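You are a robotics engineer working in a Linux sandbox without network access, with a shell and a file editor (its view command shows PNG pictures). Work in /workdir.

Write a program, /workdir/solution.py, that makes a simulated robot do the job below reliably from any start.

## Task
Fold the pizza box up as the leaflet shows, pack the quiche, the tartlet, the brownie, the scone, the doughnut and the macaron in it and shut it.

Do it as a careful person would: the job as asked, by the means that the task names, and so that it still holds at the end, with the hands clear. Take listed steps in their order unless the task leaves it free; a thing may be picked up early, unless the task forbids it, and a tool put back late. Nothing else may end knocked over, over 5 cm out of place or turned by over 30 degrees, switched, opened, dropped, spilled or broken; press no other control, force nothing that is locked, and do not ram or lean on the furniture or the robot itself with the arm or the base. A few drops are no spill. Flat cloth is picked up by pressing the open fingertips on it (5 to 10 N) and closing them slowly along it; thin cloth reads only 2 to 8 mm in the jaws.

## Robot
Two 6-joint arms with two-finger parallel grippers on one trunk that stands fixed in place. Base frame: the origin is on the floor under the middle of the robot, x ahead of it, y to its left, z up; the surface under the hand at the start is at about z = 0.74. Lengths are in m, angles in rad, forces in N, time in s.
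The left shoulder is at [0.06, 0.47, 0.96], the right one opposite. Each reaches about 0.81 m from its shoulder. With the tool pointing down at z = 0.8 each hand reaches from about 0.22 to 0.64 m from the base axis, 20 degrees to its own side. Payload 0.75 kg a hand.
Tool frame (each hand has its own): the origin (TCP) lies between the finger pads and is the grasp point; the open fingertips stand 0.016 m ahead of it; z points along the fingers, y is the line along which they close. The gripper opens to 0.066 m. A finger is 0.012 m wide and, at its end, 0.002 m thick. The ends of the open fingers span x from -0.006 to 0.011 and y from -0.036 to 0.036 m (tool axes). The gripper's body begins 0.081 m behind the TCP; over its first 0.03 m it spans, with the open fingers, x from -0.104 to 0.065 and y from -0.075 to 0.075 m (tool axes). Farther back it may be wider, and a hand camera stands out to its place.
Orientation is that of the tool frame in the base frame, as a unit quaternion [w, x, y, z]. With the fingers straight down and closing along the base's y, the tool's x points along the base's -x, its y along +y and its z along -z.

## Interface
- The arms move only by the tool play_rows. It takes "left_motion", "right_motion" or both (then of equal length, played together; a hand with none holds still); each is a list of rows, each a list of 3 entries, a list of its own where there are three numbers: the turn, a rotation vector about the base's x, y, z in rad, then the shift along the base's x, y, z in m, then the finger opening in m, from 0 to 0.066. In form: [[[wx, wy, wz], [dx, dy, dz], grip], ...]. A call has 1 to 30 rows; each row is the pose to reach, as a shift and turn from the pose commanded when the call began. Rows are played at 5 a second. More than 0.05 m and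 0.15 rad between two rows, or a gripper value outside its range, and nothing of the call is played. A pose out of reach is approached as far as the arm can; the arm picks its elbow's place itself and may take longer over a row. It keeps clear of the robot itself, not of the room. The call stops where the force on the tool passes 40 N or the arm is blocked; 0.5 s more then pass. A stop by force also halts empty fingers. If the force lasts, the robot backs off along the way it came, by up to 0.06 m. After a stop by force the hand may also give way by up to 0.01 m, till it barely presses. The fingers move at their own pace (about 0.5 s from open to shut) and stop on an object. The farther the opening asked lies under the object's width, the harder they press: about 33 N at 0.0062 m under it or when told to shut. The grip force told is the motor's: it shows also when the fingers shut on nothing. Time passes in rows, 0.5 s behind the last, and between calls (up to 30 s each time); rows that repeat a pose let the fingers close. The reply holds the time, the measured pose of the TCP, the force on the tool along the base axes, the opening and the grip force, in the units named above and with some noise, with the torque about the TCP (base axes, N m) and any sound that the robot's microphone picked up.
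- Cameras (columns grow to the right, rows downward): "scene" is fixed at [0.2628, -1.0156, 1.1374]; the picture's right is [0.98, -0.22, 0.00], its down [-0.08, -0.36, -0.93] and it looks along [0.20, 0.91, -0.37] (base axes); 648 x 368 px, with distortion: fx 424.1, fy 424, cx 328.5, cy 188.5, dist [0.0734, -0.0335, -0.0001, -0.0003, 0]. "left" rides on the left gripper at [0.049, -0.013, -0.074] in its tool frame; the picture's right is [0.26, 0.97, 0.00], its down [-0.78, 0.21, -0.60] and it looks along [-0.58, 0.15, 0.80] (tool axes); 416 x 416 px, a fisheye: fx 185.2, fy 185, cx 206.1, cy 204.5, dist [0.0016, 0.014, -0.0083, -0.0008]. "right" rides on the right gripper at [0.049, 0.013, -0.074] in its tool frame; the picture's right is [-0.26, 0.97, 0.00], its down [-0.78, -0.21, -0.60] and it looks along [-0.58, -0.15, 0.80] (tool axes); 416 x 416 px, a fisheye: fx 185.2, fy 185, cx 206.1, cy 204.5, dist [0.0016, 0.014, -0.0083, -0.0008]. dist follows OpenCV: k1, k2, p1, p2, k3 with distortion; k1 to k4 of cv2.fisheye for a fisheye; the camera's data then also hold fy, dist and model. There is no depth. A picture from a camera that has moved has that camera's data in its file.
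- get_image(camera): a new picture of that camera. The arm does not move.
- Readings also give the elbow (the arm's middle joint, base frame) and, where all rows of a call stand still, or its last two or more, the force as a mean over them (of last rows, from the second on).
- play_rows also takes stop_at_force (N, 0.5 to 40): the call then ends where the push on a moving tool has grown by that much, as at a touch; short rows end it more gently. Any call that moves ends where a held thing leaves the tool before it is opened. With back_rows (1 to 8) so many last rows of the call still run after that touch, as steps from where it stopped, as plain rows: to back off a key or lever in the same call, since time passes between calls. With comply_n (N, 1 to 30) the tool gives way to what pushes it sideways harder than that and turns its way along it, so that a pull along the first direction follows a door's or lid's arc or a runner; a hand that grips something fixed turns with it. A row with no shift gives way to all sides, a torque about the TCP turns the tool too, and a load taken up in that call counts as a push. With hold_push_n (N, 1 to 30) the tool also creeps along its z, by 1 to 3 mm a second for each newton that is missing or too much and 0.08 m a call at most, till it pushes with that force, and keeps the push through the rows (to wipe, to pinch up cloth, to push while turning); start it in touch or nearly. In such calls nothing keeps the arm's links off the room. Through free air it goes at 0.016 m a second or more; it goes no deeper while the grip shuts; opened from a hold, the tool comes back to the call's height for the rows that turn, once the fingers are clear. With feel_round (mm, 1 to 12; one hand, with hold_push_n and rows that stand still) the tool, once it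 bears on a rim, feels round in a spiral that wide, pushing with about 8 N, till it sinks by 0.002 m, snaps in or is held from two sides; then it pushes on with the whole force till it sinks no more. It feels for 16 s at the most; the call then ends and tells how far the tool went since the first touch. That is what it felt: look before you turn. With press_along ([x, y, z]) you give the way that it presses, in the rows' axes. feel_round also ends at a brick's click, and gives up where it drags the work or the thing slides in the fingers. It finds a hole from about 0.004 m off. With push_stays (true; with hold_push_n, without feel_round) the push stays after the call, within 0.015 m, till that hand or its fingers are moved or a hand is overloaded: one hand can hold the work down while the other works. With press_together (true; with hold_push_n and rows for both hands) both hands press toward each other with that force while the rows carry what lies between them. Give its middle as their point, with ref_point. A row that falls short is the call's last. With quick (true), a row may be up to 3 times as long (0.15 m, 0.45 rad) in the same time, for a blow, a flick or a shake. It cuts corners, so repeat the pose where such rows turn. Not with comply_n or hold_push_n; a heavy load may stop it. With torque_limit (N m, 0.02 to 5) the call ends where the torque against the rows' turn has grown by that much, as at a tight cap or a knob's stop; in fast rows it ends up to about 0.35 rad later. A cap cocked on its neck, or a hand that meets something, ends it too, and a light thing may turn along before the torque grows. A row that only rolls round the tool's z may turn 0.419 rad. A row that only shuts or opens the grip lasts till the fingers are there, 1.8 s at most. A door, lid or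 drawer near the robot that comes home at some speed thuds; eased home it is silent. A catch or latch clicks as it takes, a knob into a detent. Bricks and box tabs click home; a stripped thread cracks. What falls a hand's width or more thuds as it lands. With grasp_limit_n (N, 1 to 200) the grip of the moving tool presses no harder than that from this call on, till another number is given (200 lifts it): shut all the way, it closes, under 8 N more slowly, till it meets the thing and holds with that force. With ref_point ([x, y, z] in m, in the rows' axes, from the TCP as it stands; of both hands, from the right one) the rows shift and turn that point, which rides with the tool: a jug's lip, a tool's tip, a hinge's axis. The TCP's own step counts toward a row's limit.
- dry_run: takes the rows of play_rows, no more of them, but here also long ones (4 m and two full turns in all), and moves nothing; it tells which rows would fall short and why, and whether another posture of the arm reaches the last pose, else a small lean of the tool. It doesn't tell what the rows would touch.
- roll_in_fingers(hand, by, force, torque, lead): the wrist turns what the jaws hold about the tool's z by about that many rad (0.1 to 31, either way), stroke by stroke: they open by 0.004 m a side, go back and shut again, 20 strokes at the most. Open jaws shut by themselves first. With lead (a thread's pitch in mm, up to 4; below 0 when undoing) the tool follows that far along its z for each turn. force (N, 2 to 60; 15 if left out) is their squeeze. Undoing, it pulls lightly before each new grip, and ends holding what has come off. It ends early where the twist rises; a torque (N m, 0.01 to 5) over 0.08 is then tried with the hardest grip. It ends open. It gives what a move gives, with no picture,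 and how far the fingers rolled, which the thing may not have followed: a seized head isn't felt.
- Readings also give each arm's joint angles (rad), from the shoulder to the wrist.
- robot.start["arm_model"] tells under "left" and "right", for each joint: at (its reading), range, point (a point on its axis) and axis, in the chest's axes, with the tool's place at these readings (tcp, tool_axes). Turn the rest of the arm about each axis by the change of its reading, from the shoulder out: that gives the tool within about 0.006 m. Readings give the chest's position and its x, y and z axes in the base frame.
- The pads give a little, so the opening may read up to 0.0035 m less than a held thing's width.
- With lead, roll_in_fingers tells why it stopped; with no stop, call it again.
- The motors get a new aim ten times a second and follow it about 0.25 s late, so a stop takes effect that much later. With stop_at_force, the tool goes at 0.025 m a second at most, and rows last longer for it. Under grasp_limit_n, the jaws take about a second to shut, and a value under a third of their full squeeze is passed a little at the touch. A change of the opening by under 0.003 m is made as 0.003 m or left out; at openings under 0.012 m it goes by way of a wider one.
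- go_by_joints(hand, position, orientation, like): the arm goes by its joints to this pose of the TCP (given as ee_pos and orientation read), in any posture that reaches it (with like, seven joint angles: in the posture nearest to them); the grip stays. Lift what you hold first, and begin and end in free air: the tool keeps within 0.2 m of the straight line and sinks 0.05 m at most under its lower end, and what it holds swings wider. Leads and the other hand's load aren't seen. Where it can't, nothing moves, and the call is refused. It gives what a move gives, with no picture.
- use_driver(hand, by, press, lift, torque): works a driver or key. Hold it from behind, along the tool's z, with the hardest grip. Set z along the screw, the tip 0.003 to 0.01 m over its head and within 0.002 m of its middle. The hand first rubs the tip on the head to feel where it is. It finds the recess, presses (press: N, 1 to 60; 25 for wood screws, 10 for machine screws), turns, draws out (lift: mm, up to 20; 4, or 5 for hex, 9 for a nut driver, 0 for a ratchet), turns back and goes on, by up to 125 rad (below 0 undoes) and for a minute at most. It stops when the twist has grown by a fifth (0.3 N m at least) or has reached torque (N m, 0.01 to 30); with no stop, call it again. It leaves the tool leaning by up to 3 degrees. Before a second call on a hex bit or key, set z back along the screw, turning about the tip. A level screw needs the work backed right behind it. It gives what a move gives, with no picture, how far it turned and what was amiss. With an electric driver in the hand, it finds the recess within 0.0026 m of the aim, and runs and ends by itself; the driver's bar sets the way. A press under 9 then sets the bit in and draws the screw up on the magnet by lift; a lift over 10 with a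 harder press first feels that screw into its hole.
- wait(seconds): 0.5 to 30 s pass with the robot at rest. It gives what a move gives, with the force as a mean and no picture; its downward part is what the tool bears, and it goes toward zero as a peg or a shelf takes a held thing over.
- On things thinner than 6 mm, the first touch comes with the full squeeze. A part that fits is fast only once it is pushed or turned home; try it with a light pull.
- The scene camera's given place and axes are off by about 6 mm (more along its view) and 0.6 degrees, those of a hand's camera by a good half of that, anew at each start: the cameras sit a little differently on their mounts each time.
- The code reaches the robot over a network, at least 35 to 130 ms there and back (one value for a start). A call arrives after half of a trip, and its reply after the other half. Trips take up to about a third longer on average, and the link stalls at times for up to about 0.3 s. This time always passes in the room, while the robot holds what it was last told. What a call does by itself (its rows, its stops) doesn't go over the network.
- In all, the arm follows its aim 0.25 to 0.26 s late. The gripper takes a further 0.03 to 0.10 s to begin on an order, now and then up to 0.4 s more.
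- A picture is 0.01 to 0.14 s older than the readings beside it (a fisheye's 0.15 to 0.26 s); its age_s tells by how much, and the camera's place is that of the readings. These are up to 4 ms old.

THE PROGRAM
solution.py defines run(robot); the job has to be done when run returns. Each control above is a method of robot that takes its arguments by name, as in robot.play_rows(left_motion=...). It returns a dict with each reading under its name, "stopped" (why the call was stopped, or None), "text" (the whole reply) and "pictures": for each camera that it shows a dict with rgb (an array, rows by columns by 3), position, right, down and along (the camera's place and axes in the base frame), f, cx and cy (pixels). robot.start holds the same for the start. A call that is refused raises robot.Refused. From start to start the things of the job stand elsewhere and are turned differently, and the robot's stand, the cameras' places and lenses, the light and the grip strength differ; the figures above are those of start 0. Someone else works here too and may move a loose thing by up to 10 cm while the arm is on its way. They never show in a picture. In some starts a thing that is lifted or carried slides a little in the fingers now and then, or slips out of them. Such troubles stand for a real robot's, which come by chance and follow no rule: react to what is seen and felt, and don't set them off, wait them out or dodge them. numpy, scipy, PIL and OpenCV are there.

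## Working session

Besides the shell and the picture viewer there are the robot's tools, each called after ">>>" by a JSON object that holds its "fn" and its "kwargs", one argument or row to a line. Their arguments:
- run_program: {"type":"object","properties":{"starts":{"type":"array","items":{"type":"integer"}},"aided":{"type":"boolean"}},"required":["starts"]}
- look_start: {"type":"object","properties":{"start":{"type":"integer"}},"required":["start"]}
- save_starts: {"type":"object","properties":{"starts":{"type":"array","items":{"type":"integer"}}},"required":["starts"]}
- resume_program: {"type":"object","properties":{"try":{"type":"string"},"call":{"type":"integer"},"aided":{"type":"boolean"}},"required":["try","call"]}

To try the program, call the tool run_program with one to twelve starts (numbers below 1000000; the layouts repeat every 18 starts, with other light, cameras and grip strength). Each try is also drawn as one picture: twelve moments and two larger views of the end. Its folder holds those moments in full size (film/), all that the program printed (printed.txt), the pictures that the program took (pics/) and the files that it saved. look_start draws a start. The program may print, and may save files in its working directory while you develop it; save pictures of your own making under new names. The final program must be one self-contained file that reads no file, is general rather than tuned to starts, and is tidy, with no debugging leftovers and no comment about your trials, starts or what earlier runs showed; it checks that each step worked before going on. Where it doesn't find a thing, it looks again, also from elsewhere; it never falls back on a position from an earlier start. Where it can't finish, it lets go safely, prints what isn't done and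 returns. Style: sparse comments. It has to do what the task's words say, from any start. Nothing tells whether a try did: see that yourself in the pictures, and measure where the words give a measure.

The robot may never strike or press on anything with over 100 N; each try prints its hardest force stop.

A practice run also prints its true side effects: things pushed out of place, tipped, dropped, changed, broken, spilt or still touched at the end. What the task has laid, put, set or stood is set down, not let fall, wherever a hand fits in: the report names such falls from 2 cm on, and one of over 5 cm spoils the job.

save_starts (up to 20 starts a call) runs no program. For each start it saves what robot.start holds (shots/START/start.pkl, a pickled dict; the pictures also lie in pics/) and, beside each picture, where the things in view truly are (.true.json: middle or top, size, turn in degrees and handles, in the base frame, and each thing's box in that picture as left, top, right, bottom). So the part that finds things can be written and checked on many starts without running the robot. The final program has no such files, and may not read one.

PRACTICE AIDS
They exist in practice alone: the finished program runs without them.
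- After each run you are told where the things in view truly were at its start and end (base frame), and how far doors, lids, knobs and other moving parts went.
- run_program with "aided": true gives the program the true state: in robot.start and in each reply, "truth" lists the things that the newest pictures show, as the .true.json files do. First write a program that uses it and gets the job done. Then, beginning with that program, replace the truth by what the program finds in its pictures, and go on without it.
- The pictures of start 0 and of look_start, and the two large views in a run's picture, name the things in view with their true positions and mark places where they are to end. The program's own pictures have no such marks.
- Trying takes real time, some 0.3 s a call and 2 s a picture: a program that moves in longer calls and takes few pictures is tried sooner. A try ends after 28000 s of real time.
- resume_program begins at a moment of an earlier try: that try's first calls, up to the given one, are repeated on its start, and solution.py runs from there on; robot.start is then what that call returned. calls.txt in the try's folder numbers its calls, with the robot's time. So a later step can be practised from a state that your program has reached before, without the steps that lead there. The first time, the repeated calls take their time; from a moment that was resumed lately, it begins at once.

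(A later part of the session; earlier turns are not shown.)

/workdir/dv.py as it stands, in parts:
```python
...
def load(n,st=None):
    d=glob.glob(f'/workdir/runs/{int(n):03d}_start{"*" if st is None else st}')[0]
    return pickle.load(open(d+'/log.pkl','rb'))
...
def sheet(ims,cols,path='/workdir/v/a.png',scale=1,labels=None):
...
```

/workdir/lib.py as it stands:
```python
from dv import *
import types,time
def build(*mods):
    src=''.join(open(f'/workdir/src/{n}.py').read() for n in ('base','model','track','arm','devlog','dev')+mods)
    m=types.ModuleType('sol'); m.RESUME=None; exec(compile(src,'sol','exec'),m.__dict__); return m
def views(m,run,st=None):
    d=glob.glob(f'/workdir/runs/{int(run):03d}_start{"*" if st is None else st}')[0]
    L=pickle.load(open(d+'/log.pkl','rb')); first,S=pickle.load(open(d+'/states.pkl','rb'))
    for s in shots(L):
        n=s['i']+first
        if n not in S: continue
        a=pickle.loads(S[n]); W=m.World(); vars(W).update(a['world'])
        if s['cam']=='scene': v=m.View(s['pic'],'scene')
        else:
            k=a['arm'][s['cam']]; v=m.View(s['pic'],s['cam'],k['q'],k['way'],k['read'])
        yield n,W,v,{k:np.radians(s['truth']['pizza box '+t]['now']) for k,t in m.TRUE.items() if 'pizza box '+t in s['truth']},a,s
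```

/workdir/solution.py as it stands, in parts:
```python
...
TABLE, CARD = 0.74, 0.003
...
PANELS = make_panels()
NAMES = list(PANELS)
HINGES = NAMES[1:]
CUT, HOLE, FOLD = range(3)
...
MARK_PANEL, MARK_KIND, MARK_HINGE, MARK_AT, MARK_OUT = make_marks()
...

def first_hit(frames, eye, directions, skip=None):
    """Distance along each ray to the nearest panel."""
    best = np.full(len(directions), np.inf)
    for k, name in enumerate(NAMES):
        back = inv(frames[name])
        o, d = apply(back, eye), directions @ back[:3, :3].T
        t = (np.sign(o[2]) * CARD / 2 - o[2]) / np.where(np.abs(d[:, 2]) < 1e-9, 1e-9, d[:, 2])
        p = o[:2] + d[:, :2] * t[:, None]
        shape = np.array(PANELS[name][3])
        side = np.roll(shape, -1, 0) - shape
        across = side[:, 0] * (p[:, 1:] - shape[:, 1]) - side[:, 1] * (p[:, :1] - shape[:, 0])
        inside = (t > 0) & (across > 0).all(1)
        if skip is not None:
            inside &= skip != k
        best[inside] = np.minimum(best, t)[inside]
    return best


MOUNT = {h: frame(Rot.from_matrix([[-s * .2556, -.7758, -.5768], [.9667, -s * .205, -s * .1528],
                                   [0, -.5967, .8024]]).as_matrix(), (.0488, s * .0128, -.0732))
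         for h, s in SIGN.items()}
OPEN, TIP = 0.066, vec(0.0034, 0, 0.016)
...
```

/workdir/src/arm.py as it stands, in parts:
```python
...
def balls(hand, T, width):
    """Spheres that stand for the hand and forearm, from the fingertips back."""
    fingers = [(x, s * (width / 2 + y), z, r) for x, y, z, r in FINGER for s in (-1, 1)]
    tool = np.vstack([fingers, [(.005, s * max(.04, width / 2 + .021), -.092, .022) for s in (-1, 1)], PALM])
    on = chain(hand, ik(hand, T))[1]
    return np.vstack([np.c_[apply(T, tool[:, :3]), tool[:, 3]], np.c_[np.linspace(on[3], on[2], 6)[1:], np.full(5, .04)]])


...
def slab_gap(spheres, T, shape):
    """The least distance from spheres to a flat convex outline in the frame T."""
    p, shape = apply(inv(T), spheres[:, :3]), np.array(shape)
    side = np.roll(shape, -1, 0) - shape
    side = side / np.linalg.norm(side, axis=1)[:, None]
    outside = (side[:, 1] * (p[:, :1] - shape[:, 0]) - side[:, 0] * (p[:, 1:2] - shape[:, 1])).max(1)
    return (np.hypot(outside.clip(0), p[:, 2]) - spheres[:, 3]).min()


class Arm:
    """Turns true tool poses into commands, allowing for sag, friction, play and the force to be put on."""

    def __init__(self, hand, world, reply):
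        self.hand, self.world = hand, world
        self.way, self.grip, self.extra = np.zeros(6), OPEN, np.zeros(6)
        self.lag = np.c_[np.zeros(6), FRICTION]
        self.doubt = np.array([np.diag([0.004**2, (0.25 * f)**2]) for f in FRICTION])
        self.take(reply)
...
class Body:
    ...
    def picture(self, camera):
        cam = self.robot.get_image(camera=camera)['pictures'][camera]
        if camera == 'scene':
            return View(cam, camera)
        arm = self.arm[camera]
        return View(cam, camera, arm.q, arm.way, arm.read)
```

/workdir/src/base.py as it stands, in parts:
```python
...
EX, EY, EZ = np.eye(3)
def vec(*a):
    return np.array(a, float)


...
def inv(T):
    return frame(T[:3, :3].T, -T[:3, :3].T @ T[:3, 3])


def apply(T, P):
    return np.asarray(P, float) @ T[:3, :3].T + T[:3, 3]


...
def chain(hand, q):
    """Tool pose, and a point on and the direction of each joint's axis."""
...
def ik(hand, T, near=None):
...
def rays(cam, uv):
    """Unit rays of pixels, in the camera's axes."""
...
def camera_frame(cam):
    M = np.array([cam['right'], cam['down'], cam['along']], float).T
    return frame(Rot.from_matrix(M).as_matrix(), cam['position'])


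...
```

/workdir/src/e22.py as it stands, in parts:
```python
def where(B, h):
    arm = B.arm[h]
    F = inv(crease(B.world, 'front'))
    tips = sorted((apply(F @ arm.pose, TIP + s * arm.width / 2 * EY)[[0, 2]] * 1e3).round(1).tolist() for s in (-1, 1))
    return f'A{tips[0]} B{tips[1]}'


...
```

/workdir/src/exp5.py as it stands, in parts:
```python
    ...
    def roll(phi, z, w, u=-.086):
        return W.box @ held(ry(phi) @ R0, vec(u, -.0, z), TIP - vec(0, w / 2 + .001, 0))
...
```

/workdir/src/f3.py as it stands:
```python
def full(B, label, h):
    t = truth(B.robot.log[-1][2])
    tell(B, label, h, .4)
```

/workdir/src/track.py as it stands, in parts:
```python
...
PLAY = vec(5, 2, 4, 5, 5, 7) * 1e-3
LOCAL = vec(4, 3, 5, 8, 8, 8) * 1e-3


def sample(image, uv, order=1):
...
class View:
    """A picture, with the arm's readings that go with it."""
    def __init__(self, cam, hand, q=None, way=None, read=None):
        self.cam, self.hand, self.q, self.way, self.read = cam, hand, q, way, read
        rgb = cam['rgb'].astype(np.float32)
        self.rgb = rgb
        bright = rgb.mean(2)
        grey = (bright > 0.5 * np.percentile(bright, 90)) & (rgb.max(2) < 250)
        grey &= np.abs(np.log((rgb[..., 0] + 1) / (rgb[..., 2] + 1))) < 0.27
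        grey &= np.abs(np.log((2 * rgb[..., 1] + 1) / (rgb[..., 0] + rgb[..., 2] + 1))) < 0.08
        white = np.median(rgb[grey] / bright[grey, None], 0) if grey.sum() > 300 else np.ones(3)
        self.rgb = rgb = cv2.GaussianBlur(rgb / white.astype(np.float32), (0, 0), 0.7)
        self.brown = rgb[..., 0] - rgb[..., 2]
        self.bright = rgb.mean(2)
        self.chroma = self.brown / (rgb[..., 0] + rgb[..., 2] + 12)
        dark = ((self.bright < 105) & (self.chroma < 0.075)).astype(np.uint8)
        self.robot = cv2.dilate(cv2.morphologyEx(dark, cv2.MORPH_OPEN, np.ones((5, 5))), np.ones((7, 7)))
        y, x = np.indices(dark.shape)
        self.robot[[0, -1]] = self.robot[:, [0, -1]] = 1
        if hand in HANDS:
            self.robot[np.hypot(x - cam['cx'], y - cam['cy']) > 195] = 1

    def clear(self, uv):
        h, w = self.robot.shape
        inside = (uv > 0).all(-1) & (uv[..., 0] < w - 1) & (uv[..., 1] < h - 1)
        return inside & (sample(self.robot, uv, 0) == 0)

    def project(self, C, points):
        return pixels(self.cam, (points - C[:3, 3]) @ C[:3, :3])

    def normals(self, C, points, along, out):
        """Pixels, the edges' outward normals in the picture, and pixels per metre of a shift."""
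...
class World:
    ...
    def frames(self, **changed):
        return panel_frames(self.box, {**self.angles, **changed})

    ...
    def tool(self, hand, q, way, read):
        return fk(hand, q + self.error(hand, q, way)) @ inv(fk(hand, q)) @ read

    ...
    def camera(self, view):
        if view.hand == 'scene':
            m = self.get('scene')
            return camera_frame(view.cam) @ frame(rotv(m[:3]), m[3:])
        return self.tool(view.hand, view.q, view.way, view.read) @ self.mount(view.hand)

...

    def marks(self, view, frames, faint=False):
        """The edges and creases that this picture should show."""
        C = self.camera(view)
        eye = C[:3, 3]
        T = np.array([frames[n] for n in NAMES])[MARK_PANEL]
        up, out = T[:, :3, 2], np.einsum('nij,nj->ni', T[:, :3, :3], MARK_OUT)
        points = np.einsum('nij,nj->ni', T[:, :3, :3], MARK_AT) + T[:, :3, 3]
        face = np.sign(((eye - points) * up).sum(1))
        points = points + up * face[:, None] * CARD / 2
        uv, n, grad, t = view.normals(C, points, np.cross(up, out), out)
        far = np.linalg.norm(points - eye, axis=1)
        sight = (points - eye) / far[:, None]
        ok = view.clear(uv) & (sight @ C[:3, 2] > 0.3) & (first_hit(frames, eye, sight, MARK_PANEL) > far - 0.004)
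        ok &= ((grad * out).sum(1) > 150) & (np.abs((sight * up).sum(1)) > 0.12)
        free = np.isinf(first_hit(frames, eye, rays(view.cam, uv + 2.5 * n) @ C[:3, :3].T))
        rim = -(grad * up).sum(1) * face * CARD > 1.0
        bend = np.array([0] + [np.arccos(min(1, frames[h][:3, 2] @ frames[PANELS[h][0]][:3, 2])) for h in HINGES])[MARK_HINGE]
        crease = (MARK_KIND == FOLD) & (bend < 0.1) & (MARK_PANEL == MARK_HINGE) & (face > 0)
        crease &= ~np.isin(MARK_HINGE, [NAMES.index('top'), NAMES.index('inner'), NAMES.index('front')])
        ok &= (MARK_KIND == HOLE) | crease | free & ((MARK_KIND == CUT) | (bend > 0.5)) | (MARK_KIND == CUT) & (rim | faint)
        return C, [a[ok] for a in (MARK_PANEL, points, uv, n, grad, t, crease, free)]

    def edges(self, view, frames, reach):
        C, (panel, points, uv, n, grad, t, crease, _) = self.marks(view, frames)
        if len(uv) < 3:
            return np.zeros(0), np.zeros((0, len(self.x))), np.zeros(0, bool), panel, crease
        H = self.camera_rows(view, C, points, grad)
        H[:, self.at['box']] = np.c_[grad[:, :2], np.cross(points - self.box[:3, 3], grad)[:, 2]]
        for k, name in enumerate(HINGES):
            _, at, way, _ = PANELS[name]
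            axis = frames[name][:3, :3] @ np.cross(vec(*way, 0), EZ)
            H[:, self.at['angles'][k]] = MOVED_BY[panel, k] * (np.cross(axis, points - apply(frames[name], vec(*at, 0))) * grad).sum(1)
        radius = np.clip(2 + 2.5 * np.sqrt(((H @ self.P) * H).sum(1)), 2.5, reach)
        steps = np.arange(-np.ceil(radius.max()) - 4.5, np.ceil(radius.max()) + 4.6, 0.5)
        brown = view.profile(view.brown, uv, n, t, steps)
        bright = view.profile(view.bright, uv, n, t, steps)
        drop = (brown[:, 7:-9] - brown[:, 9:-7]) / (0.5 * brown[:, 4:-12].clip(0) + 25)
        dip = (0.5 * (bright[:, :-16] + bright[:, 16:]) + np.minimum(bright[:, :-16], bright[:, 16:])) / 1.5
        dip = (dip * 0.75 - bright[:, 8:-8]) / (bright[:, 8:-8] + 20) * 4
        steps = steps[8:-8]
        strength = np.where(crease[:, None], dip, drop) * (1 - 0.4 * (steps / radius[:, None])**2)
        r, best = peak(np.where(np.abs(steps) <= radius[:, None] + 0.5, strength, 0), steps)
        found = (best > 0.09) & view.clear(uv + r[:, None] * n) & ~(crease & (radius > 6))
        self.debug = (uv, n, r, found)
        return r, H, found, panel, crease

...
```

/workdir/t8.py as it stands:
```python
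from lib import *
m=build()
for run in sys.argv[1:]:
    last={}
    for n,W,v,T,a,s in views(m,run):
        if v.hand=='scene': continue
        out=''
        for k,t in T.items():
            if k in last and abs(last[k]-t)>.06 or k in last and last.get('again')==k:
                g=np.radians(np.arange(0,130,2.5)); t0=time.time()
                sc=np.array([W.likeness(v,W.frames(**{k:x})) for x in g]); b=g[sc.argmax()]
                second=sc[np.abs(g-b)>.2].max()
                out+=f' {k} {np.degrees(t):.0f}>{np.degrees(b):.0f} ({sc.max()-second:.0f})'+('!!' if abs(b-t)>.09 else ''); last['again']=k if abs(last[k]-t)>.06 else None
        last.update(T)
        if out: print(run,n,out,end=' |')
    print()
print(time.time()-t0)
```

```bash
cd /workdir; cat > t9.py <<'E'
from lib import *
m=build()
ims=[];lab=[]
for arg in sys.argv[1:]:
    run,call=arg.split(':')
    for n,W,v,T,a,s in views(m,run):
        if n==int(call):
            C,(p,pts,uv,nn,g,t,cr,free)=W.marks(v,W.frames(**T),True)
            im=cv2.resize(np.clip(v.cam['rgb']*1.25,0,255).astype(np.uint8),None,fx=2,fy=2,interpolation=cv2.INTER_CUBIC)[:600,60:772].copy()
            for (x,y),f in zip(uv*2+.5-(60,0),free): cv2.circle(im,(int(x),int(y)),1,(0,255,0) if f else (0,0,255),-1)
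            ims.append(im);lab.append(arg)
sheet(ims,2,labels=lab)
E
python3 t9.py 41:352 41:406 41:462 29:228
```

```text
(no output)
```

View /workdir/v/a.png

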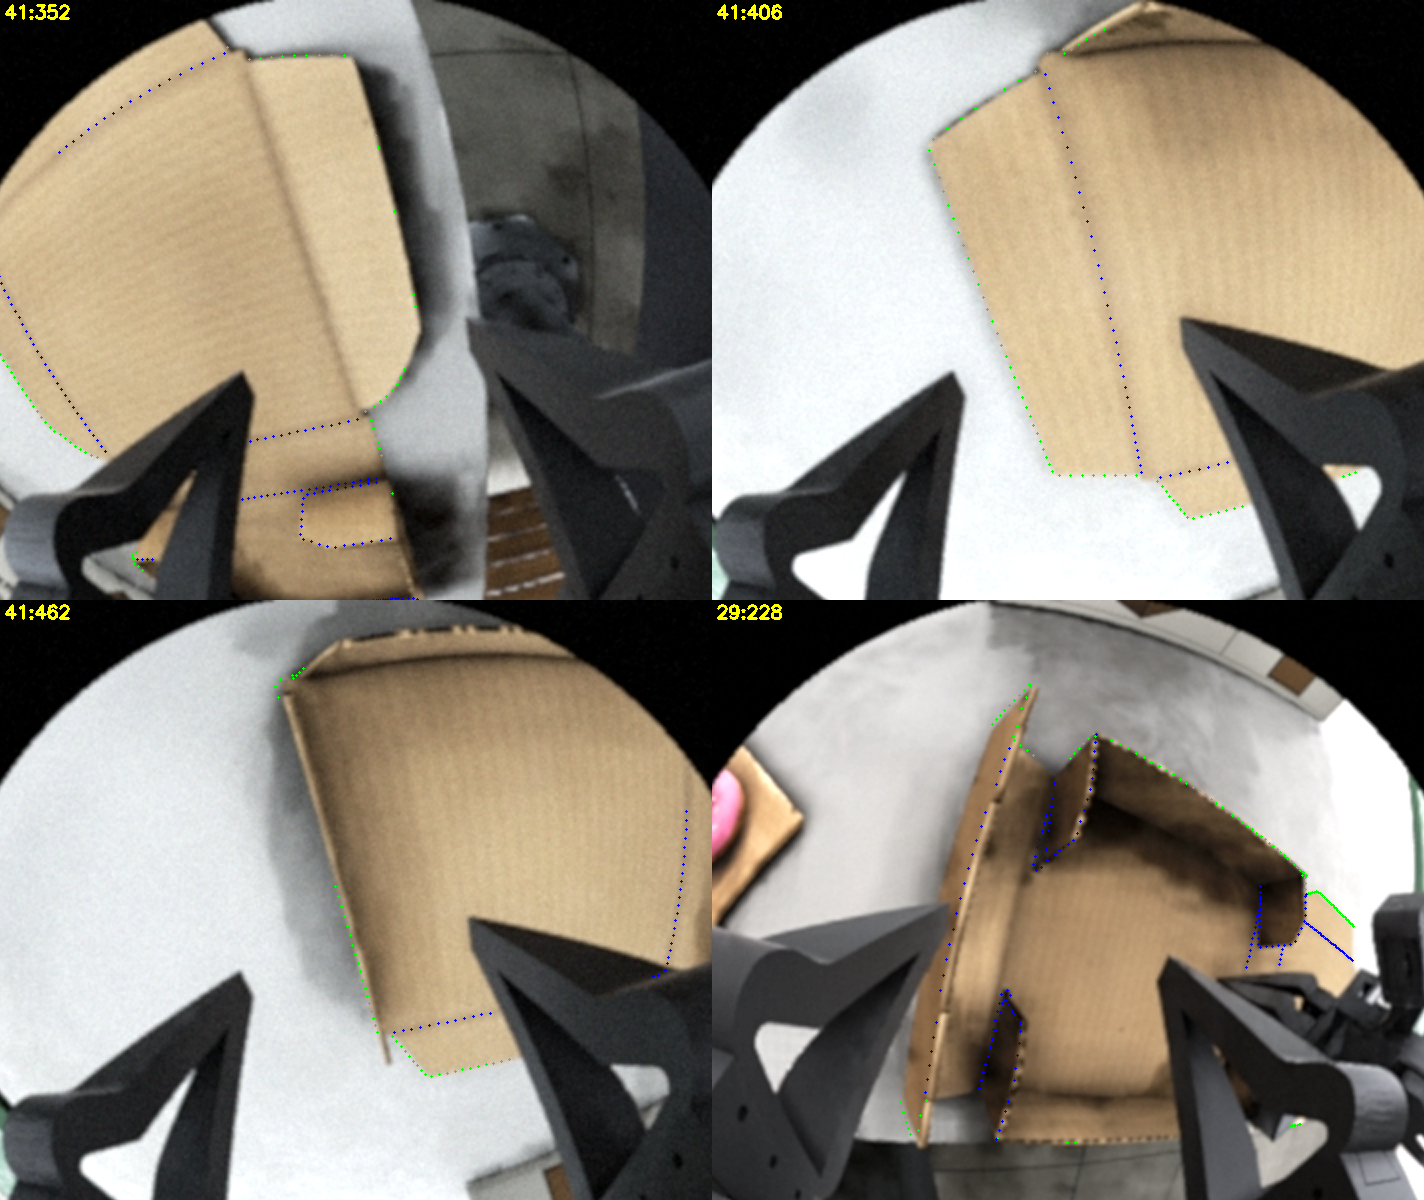

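```bash
cd /workdir; python3 - <<'E'
s=open('src/track.py').read()
i=s.index("        dark = ((self.bright < 105)"); j=s.index("    def clear(")
s=s[:i]+'''        self.robot = np.zeros(self.bright.shape, np.uint8)

    def mask(self, C, spheres, mount=None, width=None):
        """Mark the pixels that the robot itself takes up."""
        h, w = self.robot.shape
        y, x = np.indices((h, w))
        sight = rays(self.cam, np.c_[x[2::4, 2::4].ravel(), y[2::4, 2::4].ravel()]) @ C[:3, :3].T
        to = spheres[:, :3] - C[:3, 3]
        hit = (sight @ to.T > np.sqrt(((to**2).sum(1) - (spheres[:, 3] + 0.008)**2).clip(1e-6))).any(1)
        self.robot = cv2.resize(hit.reshape(x[2::4, 2::4].shape).astype(np.uint8), (w, h), interpolation=cv2.INTER_NEAREST)
        if mount is not None:
            for s in (-1, 1):
                points = [(x0 + dx * t, s * (width / 2 + dy), .016 - t) for t in np.linspace(0, .06, 7)
                          for x0, dx in ((.0083, .2), (-.0015, -.35)) for dy in (-.09 * t * (dx < 0), .002 + .45 * t)]
                cv2.fillConvexPoly(self.robot, cv2.convexHull(self.project(mount, np.array(points)).round().astype(np.int32)), 1)
            self.robot[(y > 0.62 * h) & (self.bright < 105) & (self.chroma < 0.075)] = 1
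            self.robot = cv2.dilate(self.robot, np.ones((9, 9)))
            self.robot[np.hypot(x - self.cam['cx'], y - self.cam['cy']) > 195] = 1
        self.robot[[0, -1]] = self.robot[:, [0, -1]] = 1
        return self

'''+s[j:]
i=s.index("    def marks("); j=s.index("    def edges(")
s=s[:i]+'''    def marks(self, view, frames, faint=False):
        """The outlines and creases that this picture should show."""
        C = self.camera(view)
        eye = C[:3, 3]
        panel, kind, hinge = np.tile([MARK_PANEL, MARK_KIND, MARK_HINGE], 2)
        T = np.array([frames[n] for n in NAMES])[panel]
        side = np.repeat([1, -1], len(MARK_AT))
        face, out = T[:, :3, 2] * side[:, None], np.einsum('nij,nj->ni', T[:, :3, :3], np.tile(MARK_OUT, (2, 1)))
        points = np.einsum('nij,nj->ni', T[:, :3, :3], np.tile(MARK_AT, (2, 1))) + T[:, :3, 3] + face * CARD / 2
        far = np.linalg.norm(points - eye, axis=1)
        sight = (points - eye) / far[:, None]
        shows, rim = -(sight * face).sum(1), -(sight * out).sum(1)
        lying = (points[:, 2] < TABLE + 2 * CARD) & (np.abs(face[:, 2]) > 0.99)
        bend = np.array([0] + [np.arccos(min(1, frames[h][:3, 2] @ frames[PANELS[h][0]][:3, 2])) for h in HINGES])[hinge]
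        crease = (kind == FOLD) & (bend < 0.1) & (panel == hinge) & (side > 0) & ~np.isin(hinge, UNMARKED)
        ok = np.where(lying | crease, shows > 0.12, (shows > 0) != (rim > 0)) & (sight @ C[:3, 2] > 0.3)
        ok &= (kind != FOLD) | crease | (bend > 0.5) & ((side < 0) | lying)
        panel, kind, face, out, points, far, sight, rim, lying, crease = [
            a[ok] for a in (panel, kind, face, out, points, far, sight, rim, lying, crease)]
        uv, n, grad, t = view.normals(C, points, np.cross(face, out), out + face * ~(lying | crease)[:, None])
        ok = view.clear(uv) & (first_hit(frames, eye, sight, panel) > far - 0.005) & (np.linalg.norm(t, axis=1) > 60)
        free = np.isinf(first_hit(frames, eye, rays(view.cam, uv + 2.5 * n) @ C[:3, :3].T, panel))
        ok &= (kind == HOLE) | crease | free | (kind == CUT) & (faint | lying & (rim > 0.4))
        return C, [a[ok] for a in (panel, points, uv, n, grad, t, crease, free)]

'''+s[j:]
s=s.replace("LOCAL = vec(4, 3, 5, 8, 8, 8) * 1e-3\n","LOCAL = vec(4, 3, 5, 8, 8, 8) * 1e-3\nUNMARKED = [NAMES.index(n) for n in ('front', 'top', 'inner')]\n")
open('src/track.py','w').write(s)
s=open('src/model.py').read()
i=s.index("def first_hit")
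s=s[:i]+'''def first_hit(frames, eye, directions, skip=None):
    """Distance along each ray to the nearest panel."""
    best = np.full(len(directions), np.inf)
    for k, name in enumerate(NAMES):
        R = frames[name][:3, :3]
        o, d = (eye - frames[name][:3, 3]) @ R, directions @ R
        t = -o[2] / np.where(np.abs(d[:, 2]) < 1e-9, 1e-9, d[:, 2])
        inside = (t > 0) & (beyond(o[:2] + d[:, :2] * t[:, None], PANELS[name][3]) < 0)
        if skip is not None:
            inside &= skip != k
        best[inside] = np.minimum(best, t)[inside]
    return best


def beyond(points, shape):
    """How far points lie outside a convex outline."""
    shape = np.array(shape)
    out = (np.roll(shape, -1, 0) - shape) @ [[0, -1], [1, 0]]
    out = out / np.linalg.norm(out, axis=1)[:, None]
    return (points[:, :2] @ out.T - (shape * out).sum(1)).max(1)
'''
open('src/model.py','w').write(s)
s=open('src/arm.py').read()
i=s.index("    p, shape = apply(inv(T), spheres"); j=s.index("class Arm:")
s=s[:i]+'''    p = apply(inv(T), spheres[:, :3])
    return (np.hypot(beyond(p, shape).clip(0), p[:, 2]) - spheres[:, 3]).min()


def whole_arm(hand, T, width):
    on = chain(hand, ik(hand, T))[1]
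    return np.vstack([balls(hand, T, width), np.c_[np.linspace(on[2], on[0] - 0.1 * EZ, 9), np.full(9, .05)]])


'''+s[j:]
i=s.index("        if camera == 'scene':")
s=s[:i]+'''        spheres = np.vstack([whole_arm(h, a.pose, a.width) for h, a in self.arm.items() if h != camera])
        if camera == 'scene':
            return View(cam, camera).mask(camera_frame(cam), spheres)
        arm, mount = self.arm[camera], self.world.mount(camera)
        return View(cam, camera, arm.q, arm.way, arm.read).mask(arm.pose @ mount, spheres, mount, arm.width)
'''
open('src/arm.py','w').write(s)
s=open('lib.py').read()
s=s.replace("        yield n,W","""        sp=np.vstack([m.whole_arm(h,W.tool(h,k['q'],k['way'],k['read']),k['width']) for h,k in a['arm'].items() if h!=s['cam']])
        v.mask(W.camera(v),sp,*(() if s['cam']=='scene' else (W.mount(s['cam']),a['arm'][s['cam']]['width'])))
        yield n,W""")
open('lib.py','w').write(s)
s=open('t9.py').read()
s=s.replace("            for (x,y),f","            e=cv2.Canny(cv2.resize(v.robot*255,None,fx=2,fy=2),50,100)[:600,60:772]>0; im[e]=(255,0,0)\n            for (x,y),f")
open('t9.py','w').write(s)
E
python3 t8.py 22 23 24 29 39 40 41 42 43 | sed 's/  */ /g'; python3 t9.py 41:462 29:228
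```

```text
22 68 side+ 4>0 (0) |22 70 side+ 4>0 (1) |22 77 side+ 26>10 (1)!! |22 79 side+ 26>18 (1)!! |22 88 side+ 42>45 (33) |22 98 side+ 74>75 (41) |22 109 side+ 80>80 (46) |22 113 side+ 80>22 (2)!! |
23 138 back ear- 90>90 (5) |23 151 back ear+ 90>88 (5) |23 155 back ear+ 90>0 (0)!! |23 166 front ear+ 93>95 (6) |23 185 front ear- 91>90 (10) |23 192 front ear- 91>90 (8) |23 199 top 8>5 (3) inner 8>2 (0)!! |23 201 inner 8>5 (6) |23 208 inner 22>20 (23) |23 210 inner 22>20 (26) |23 217 inner 43>42 (34) |23 225 inner 72>75 (16) |23 227 inner 72>72 (28) |23 237 front 25>25 (67) |23 241 front 25>0 (0)!! |23 283 front ear+ 88>50 (1)!! front 52>53 (75) top 27>28 (2) |
24 289 front 52>53 (79) top 31>50 (4)!! inner 73>72 (11) |
29 228 front 31>30 (38) top 53>50 (11) inner 13>128 (5)!! |
39 417 flap 25>30 (1)!! |39 419 flap 25>30 (1)!! |39 430 flap 28>30 (1) |39 432 flap 28>30 (2) |
40 355 wing- 26>30 (1) |40 357 wing- 26>30 (2) |40 365 wing- 34>32 (14) |40 367 wing- 34>32 (10) |40 377 wing- 60>60 (20) |40 379 wing- 60>60 (21) |40 388 wing- 79>80 (17) |40 391 wing- 79>82 (0) |40 400 flap 20>30 (1)!! |40 402 flap 20>15 (0) |40 419 flap 27>30 (3) |40 421 flap 27>30 (1) |
41 352 wing- 18>0 (0)!! |41 354 wing- 18>0 (0)!! |41 364 wing- 37>35 (15) |41 366 wing- 37>32 (1) |41 377 wing- 48>48 (16) |41 379 wing- 48>53 (21) |41 390 wing- 81>85 (10) |41 392 wing- 81>82 (24) |41 403 wing- 96>95 (17) |41 406 wing- 96>98 (2) |41 414 flap 18>10 (0)!! |41 416 flap 18>12 (0)!! |41 426 flap 33>30 (3) |41 428 flap 33>30 (0) |41 437 flap 55>55 (27) |41 439 flap 55>55 (27) |41 449 flap 78>80 (32) |41 451 flap 78>78 (33) |41 462 flap 96>100 (14) |
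42 474 wing+ 8>30 (0)!! |42 476 wing+ 8>0 (0)!! |42 484 wing+ 22>30 (0)!! |42 486 wing+ 22>7 (0)!! |42 498 wing+ 32>30 (7) |42 500 wing+ 32>30 (2) |42 512 wing+ 40>45 (12) |42 515 wing+ 40>35 (3)!! |
43 548 wing+ 60>58 (23) |43 551 wing+ 60>60 (24) |43 563 wing+ 86>88 (31) |43 565 wing+ 86>85 (31) |
0.9531795978546143
```

View /workdir/v/a.png

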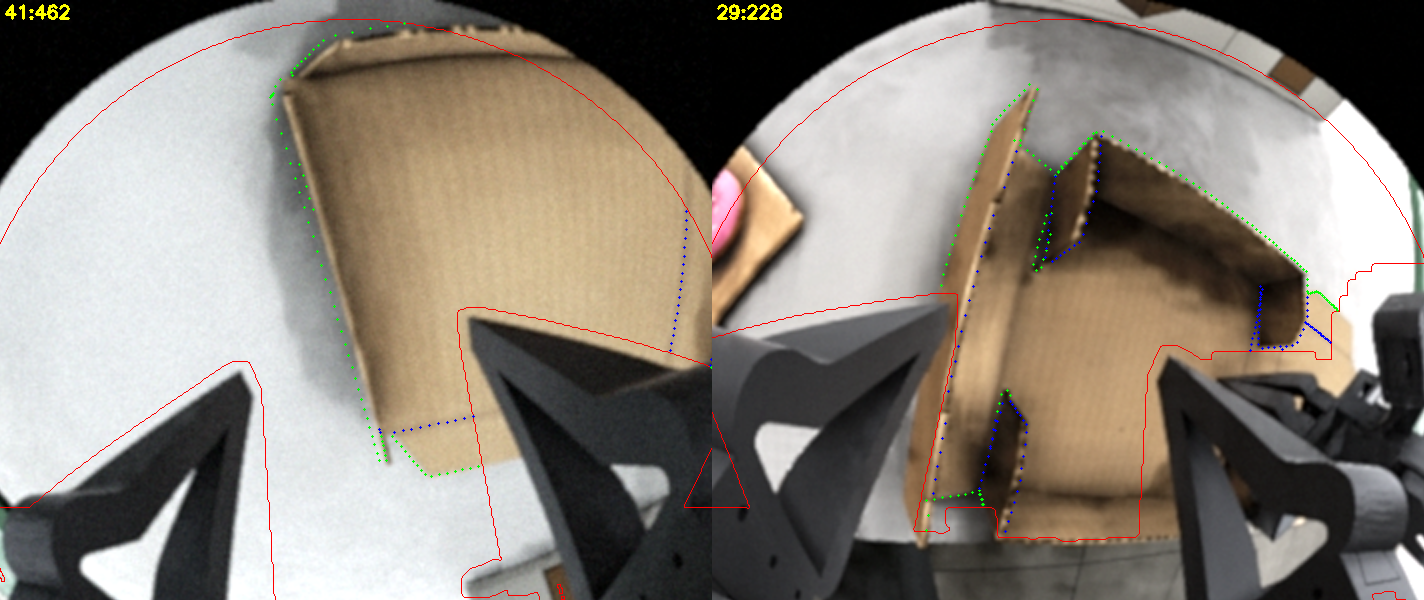

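```bash
cd /workdir; for r in 029 030 031 034; do python3 -c "
import pickle,glob;print('$r first',pickle.load(open(glob.glob('runs/$r*/states.pkl')[0],'rb'))[0])"; cut -c1-125 runs/$r*/printed.txt | sed 's/ g0//; s/step //' | if [ $r = 030 ]; then head -8; else cat; fi; done; sed -n '/^def roll_in/,/^def job/p' runs/031*/solution.py | head -28
```

```text
029 first 199
206 pin tilt 0.30: s+=80 s-=82 fe+=93 fe-=91 be+=90 be-=90 box(382,-169,741,-3,t0) r off(0.0,-0.9,0.5) w0.0 g18 F(-2,0,15)
raise [ 1.17 -1.   -0.5  -0.02]
211 behind: top=8 inner=8 l off(-0.1,0.4,-0.6) w65.7 F(-1,3,2)
212 0: l off(-2.6,-3.0,1.1) w65.8 F(-1,4,1)
213 1: front=8 top=14 inner=13 l off(-2.8,-2.4,-1.6) w65.9 g1 F(0,2,-3)
214 2: front=14 top=20 inner=18 l off(-1.4,0.8,-2.8) w66.0 g1 F(1,1,-2)
215 3: front=21 top=27 inner=25 l off(0.0,2.3,-0.3) w66.0 F(-2,7,0)
216 4: front=35 top=30 inner=27 l off(1.6,0.3,3.3) w66.0 g1 F(-3,7,2)
217 5: front=48 top=33 l off(1.7,-1.2,3.2) w66.0 g1 F(-1,7,2)
218 6: front=62 inner=26 l off(1.5,-0.6,3.2) w65.8 g1 F(-0,6,3)
219 7: front=64 top=42 inner=28 l off(1.6,-2.0,5.1) w65.6 F(-0,5,4)
220 8: front=56 top=63 l off(1.1,-0.2,-0.7) w65.6 F(-0,6,4)
221 9: front=49 top=79 l off(-1.0,1.0,-5.3) w65.6 F(-0,4,3)
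222 10: fe+=94 fe-=91 front=48 top=83 l off(-0.8,1.8,-3.7) w65.6 F(1,6,6)
223 11: fe+=100 fe-=97 front=52 top=84 inner=27 l off(0.4,0.4,-0.3) w65.3 F(0,4,9)
224 12: fe+=105 fe-=101 front=49 top=92 inner=25 l off(-0.0,2.6,-1.3) w65.1 F(0,4,11)
225 13: s-=88 fe-=120 front=52 l off(-1.2,1.4,1.2) w65.7 g1 F(-4,6,16)
226 held: fe-=128 front=54 inner=25 l off(-1.0,0.4,1.2) w65.5 F(-3,5,15)
228 off: fe-=91 front=31 top=53 inner=13 l off(1.5,0.7,0.1) w65.7 F(2,-4,-1)
030 first 228
roll [ 1.6   1.   -0.2  -0.02]
234 behind: fe+=93 fe-=91 be+=90 be-=90 front=31 top=53 inner=13 box(383,-170,741,-3,t0) l off(-1.1,1.0,-0.4) w65.7 F(0,-0
235 0 w66: l off(2.4,0.3,-0.3) w65.7 F(-2,2,1)
236 1 w66: front=37 l off(5.7,4.4,-0.8) w65.9 F(-2,3,0)
237 2 w66: front=49 l off(2.0,2.2,-3.3) w66.0 g1 F(1,2,-3)
238 3 w66: front=58 back=1 box(383,-170,743,-3,t1) l off(2.7,1.5,0.5) w66.0 g1 F(-0,6,-1)
239 4 w66: front=68 back=1 l off(2.2,2.2,1.6) w66.0 g1 F(-1,6,-0)
240 5 w66: front=80 l off(1.8,2.3,-0.0) w66.0 g1 F(-1,7,-0)
031 first 228
roll [ 1.55 -1.   -0.6   0.  ]
233 behind: s+=80 fe+=93 fe-=91 be+=90 be-=90 front=31 top=53 inner=13 box(383,-170,741,-3,t0) l off(0.6,1.3,-0.9) w51.0 F
234 0 w43: front=33 top=54 l off(2.4,1.1,0.9) w42.1 F(-1,3,1)
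235 1 w43: front=40 top=63 inner=14 l off(0.9,1.3,0.6) w42.1 F(-1,3,2)
236 2 w42: front=51 top=67 inner=14 l off(1.1,1.8,-0.9) w42.0 F(-1,4,1)
237 3 w42: front=64 top=68 inner=15 l off(2.1,2.7,-0.3) w42.8 g1 F(-2,6,3)
238 4 w42: front=82 top=62 inner=14 l off(1.7,1.1,1.6) w42.6 g1 F(-1,5,3)
239 5 w40: s+=82 fe+=97 fe-=94 front=84 top=63 inner=19 l off(2.0,-0.9,3.7) w40.5 g2 F(0,4,6)
240 6 w38: s+=83 fe+=98 fe-=95 top=66 inner=23 l off(2.4,-1.4,5.3) w38.8 g4 F(1,3,8)
241 7 w36: s+=88 fe-=94 front=84 top=78 l off(2.7,-0.9,3.7) w36.6 g2 F(2,3,8)
242 8 w33: s+=91 fe+=95 fe-=91 front=83 top=88 inner=24 l off(2.1,-0.3,3.1) w34.1 g1 F(1,3,8)
243 9 w31: s+=92 fe-=92 front=84 top=86 inner=30 l off(2.2,-1.4,5.3) w32.4 g4 F(2,6,10)
244 10 w27: fe+=94 fe-=89 front=84 top=82 inner=42 l off(2.7,-2.2,6.8) w30.6 g6 F(2,6,12)
245 11 w23: s+=90 fe+=91 fe-=90 front=89 top=98 inner=47 l off(1.2,-2.3,2.6) w21.9 g2 F(2,4,9)
stopped: stopped in row 3 (left hand): the held thing left the tool; the commanded pose is now the measured one
246 12 w19: fe+=90 fe-=90 top=97 inner=62 l off(0.0,0.0,0.0) w18.9 g7 F(-1,1,2)
247 13 w15: front=89 top=96 inner=63 back=1 box(382,-169,744,-3,t1) l off(-6.7,-4.5,2.4) w18.3 g14 F(-0,8,2)
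248 14 w10: s+=90 top=90 inner=72 back=0 box(378,-173,742,-4,t0) l off(-12.3,-11.0,1.0) w16.6 g24 F(2,-5,-1)
249 squeeze: inner=73 l off(-12.4,-11.0,1.1) w16.5 g23 F(2,-4,-2)
250 open: s+=88 fe+=89 fe-=89 front=84 top=72 inner=48 box(387,-166,742,-5,t0) l off(-1.1,-5.9,9.0) w65.5 F(0,-1,-0)
252 off: s+=80 fe+=88 fe-=88 front=51 top=56 inner=38 l off(6.4,-4.5,16.8) w65.3 F(-1,1,-1)
034 first 245
A[-21.9, 34.4] B[-0.1, 32.3]
246 turn 0.3 A[-28.9, 23.0] B[-0.6, 14.5]: s+=90 fe+=90 fe-=90 be+=90 be-=90 front=88 top=96 inner=49 box(383,-170,741,-3,t0)
247 turn 0.1 A[-32.9, 21.7] B[0.0, 18.6]: s-=90 inner=46 l off(-11.0,-3.3,-6.2) w33.1 g1 F(-1,4,6)
248 turn -0.12 A[-29.9, 14.5] B[3.1, 17.9]: top=97 inner=55 l off(-10.8,-1.2,-8.5) w33.2 g1 F(0,2,3)
250 close 0.028 A[-30.2, 29.9] B[-3.1, 33.0]: top=96 inner=58 back=5 box(385,-169,751,-3,t5) l off(-13.0,-7.4,6.4) w27.3 g3 F
251 close 0.022 A[-24.6, 23.9] B[-1.2, 26.6]: top=96 inner=64 back=3 box(386,-169,747,-4,t3) l off(-10.7,-6.7,-0.2) w23.5 g7 
252 close 0.016 A[-21.5, 27.3] B[-2.1, 29.4]: s+=89 top=85 inner=79 back=4 l off(-10.3,-8.5,2.6) w19.5 g19 F(2,-6,-0)
253 close 0.008 A[-19.6, 27.3] B[-0.6, 29.4]: top=84 inner=81 l off(-10.3,-8.3,2.4) w19.1 g18 F(3,-7,0)
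254 roll -0.06 A[-19.0, 26.7] B[-5.4, 27.4]: s+=88 front=89 top=73 inner=99 back=3 box(385,-173,747,-4,t3) l off(-9.9,-5.8,0.
255 roll 0 A[-14.9, 22.7] B[-5.1, 22.8]: front=90 top=70 inner=108 back=2 box(383,-172,745,-5,t2) l off(-12.2,-4.7,-4.0) w9.8
256 roll 0.06 A[-12.5, 18.7] B[-3.9, 18.3]: top=71 inner=110 back=-0 box(381,-171,744,-4,t0) l off(-15.3,-4.9,-8.6) w8.6 g23 
257 roll 0.12 A[-11.6, 17.3] B[-2.5, 16.3]: top=70 inner=110 back=-1 l off(-17.3,-4.6,-10.5) w9.1 g23 F(2,-7,0)
258 roll 0 A[-9.9, 26.2] B[-1.4, 26.3]: top=77 inner=104 back=2 box(382,-170,746,-4,t2) l off(-10.2,-2.6,-0.5) w8.5 g23 F(-2,
259 ease: top=77 inner=102 back=-0 box(384,-173,742,-5,t0) l off(4.7,-4.1,9.3) w14.5 F(-1,2,-0)
260 open: l off(3.0,-2.6,6.8) w66.0 F(1,-4,-1)
262 off: l off(3.6,-5.5,14.9) w66.0 F(-1,1,-2)
def roll_in(B, h, r=.027):
    W, arm = B.world, B.arm[h]
    def moment(f, p): return p[0] * f[1] - p[1] * f[0]
    def state(front, top, inner, bend=1.0, back=0.0):
        a = front + top + inner
        tip = on_inner(front, top, inner, r) + back * outward(a)
        low = np.interp(top + inner, [1.3, 2.2, 3.14], [.036, .03, .023])
        d = tip - low * along(front) - .0015 * outward(front)
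        tilt = np.arctan2(d[1], -d[0])
        fu = -outward(a) * bend * .12 / r
        fl = -outward(front) * max(0, .12 - moment(fu, tip)) / low * (tilt < .8)
        return tip + min(OPEN, np.linalg.norm(d)) * vec(np.cos(min(tilt, .8)), -np.sin(min(tilt, .8))), tip, fl, fu
    def path():
        f0, t0, i0 = [W.angles[n] for n in ('front', 'top', 'inner')]
        o, t, *_ = state(f0, t0, i0, 0, .015)
        P = [(o + (0, .05), t + (0, .05), vec(0, 0), vec(0, 0)), state(f0, t0, i0, 0, .015)]
        P += [state(f0 + k * (1.47 - f0), t0 + .15 * k, i0 + .08 * k, .5 * k) for k in np.linspace(0, 1, 5)]
        for psi in np.r_[t0 + i0 + .4:3.1:.17, 3.14]:
            top = np.interp(psi, [t0 + i0 + .23, 1.9, 3.14], [t0 + .15, 1.4, 1.55])
            P.append(state(np.interp(psi, [2, 2.9], [1.47, 1.55]), top, psi - top))
        return P
    best = min((strain(h, [straddle(W, *k, c, p, s)[0] for k in path()[::3]]) + abs(p) + 5 * abs(s), c, p, s)
               for c in (-1, 1) for p in np.arange(-.6, .61, .1) for s in (0, -.015, .015))
    print('roll', np.round(best, 2))
    how = best[1:]
    B.travel(h, *straddle(W, *path()[0], *how)[:2]); look(B, h); B.picture('right')
    states = path()[1:]
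    B.move(h, *straddle(W, *states[0], *how)[:2], exact=.002); full(B, 'behind', h)
```

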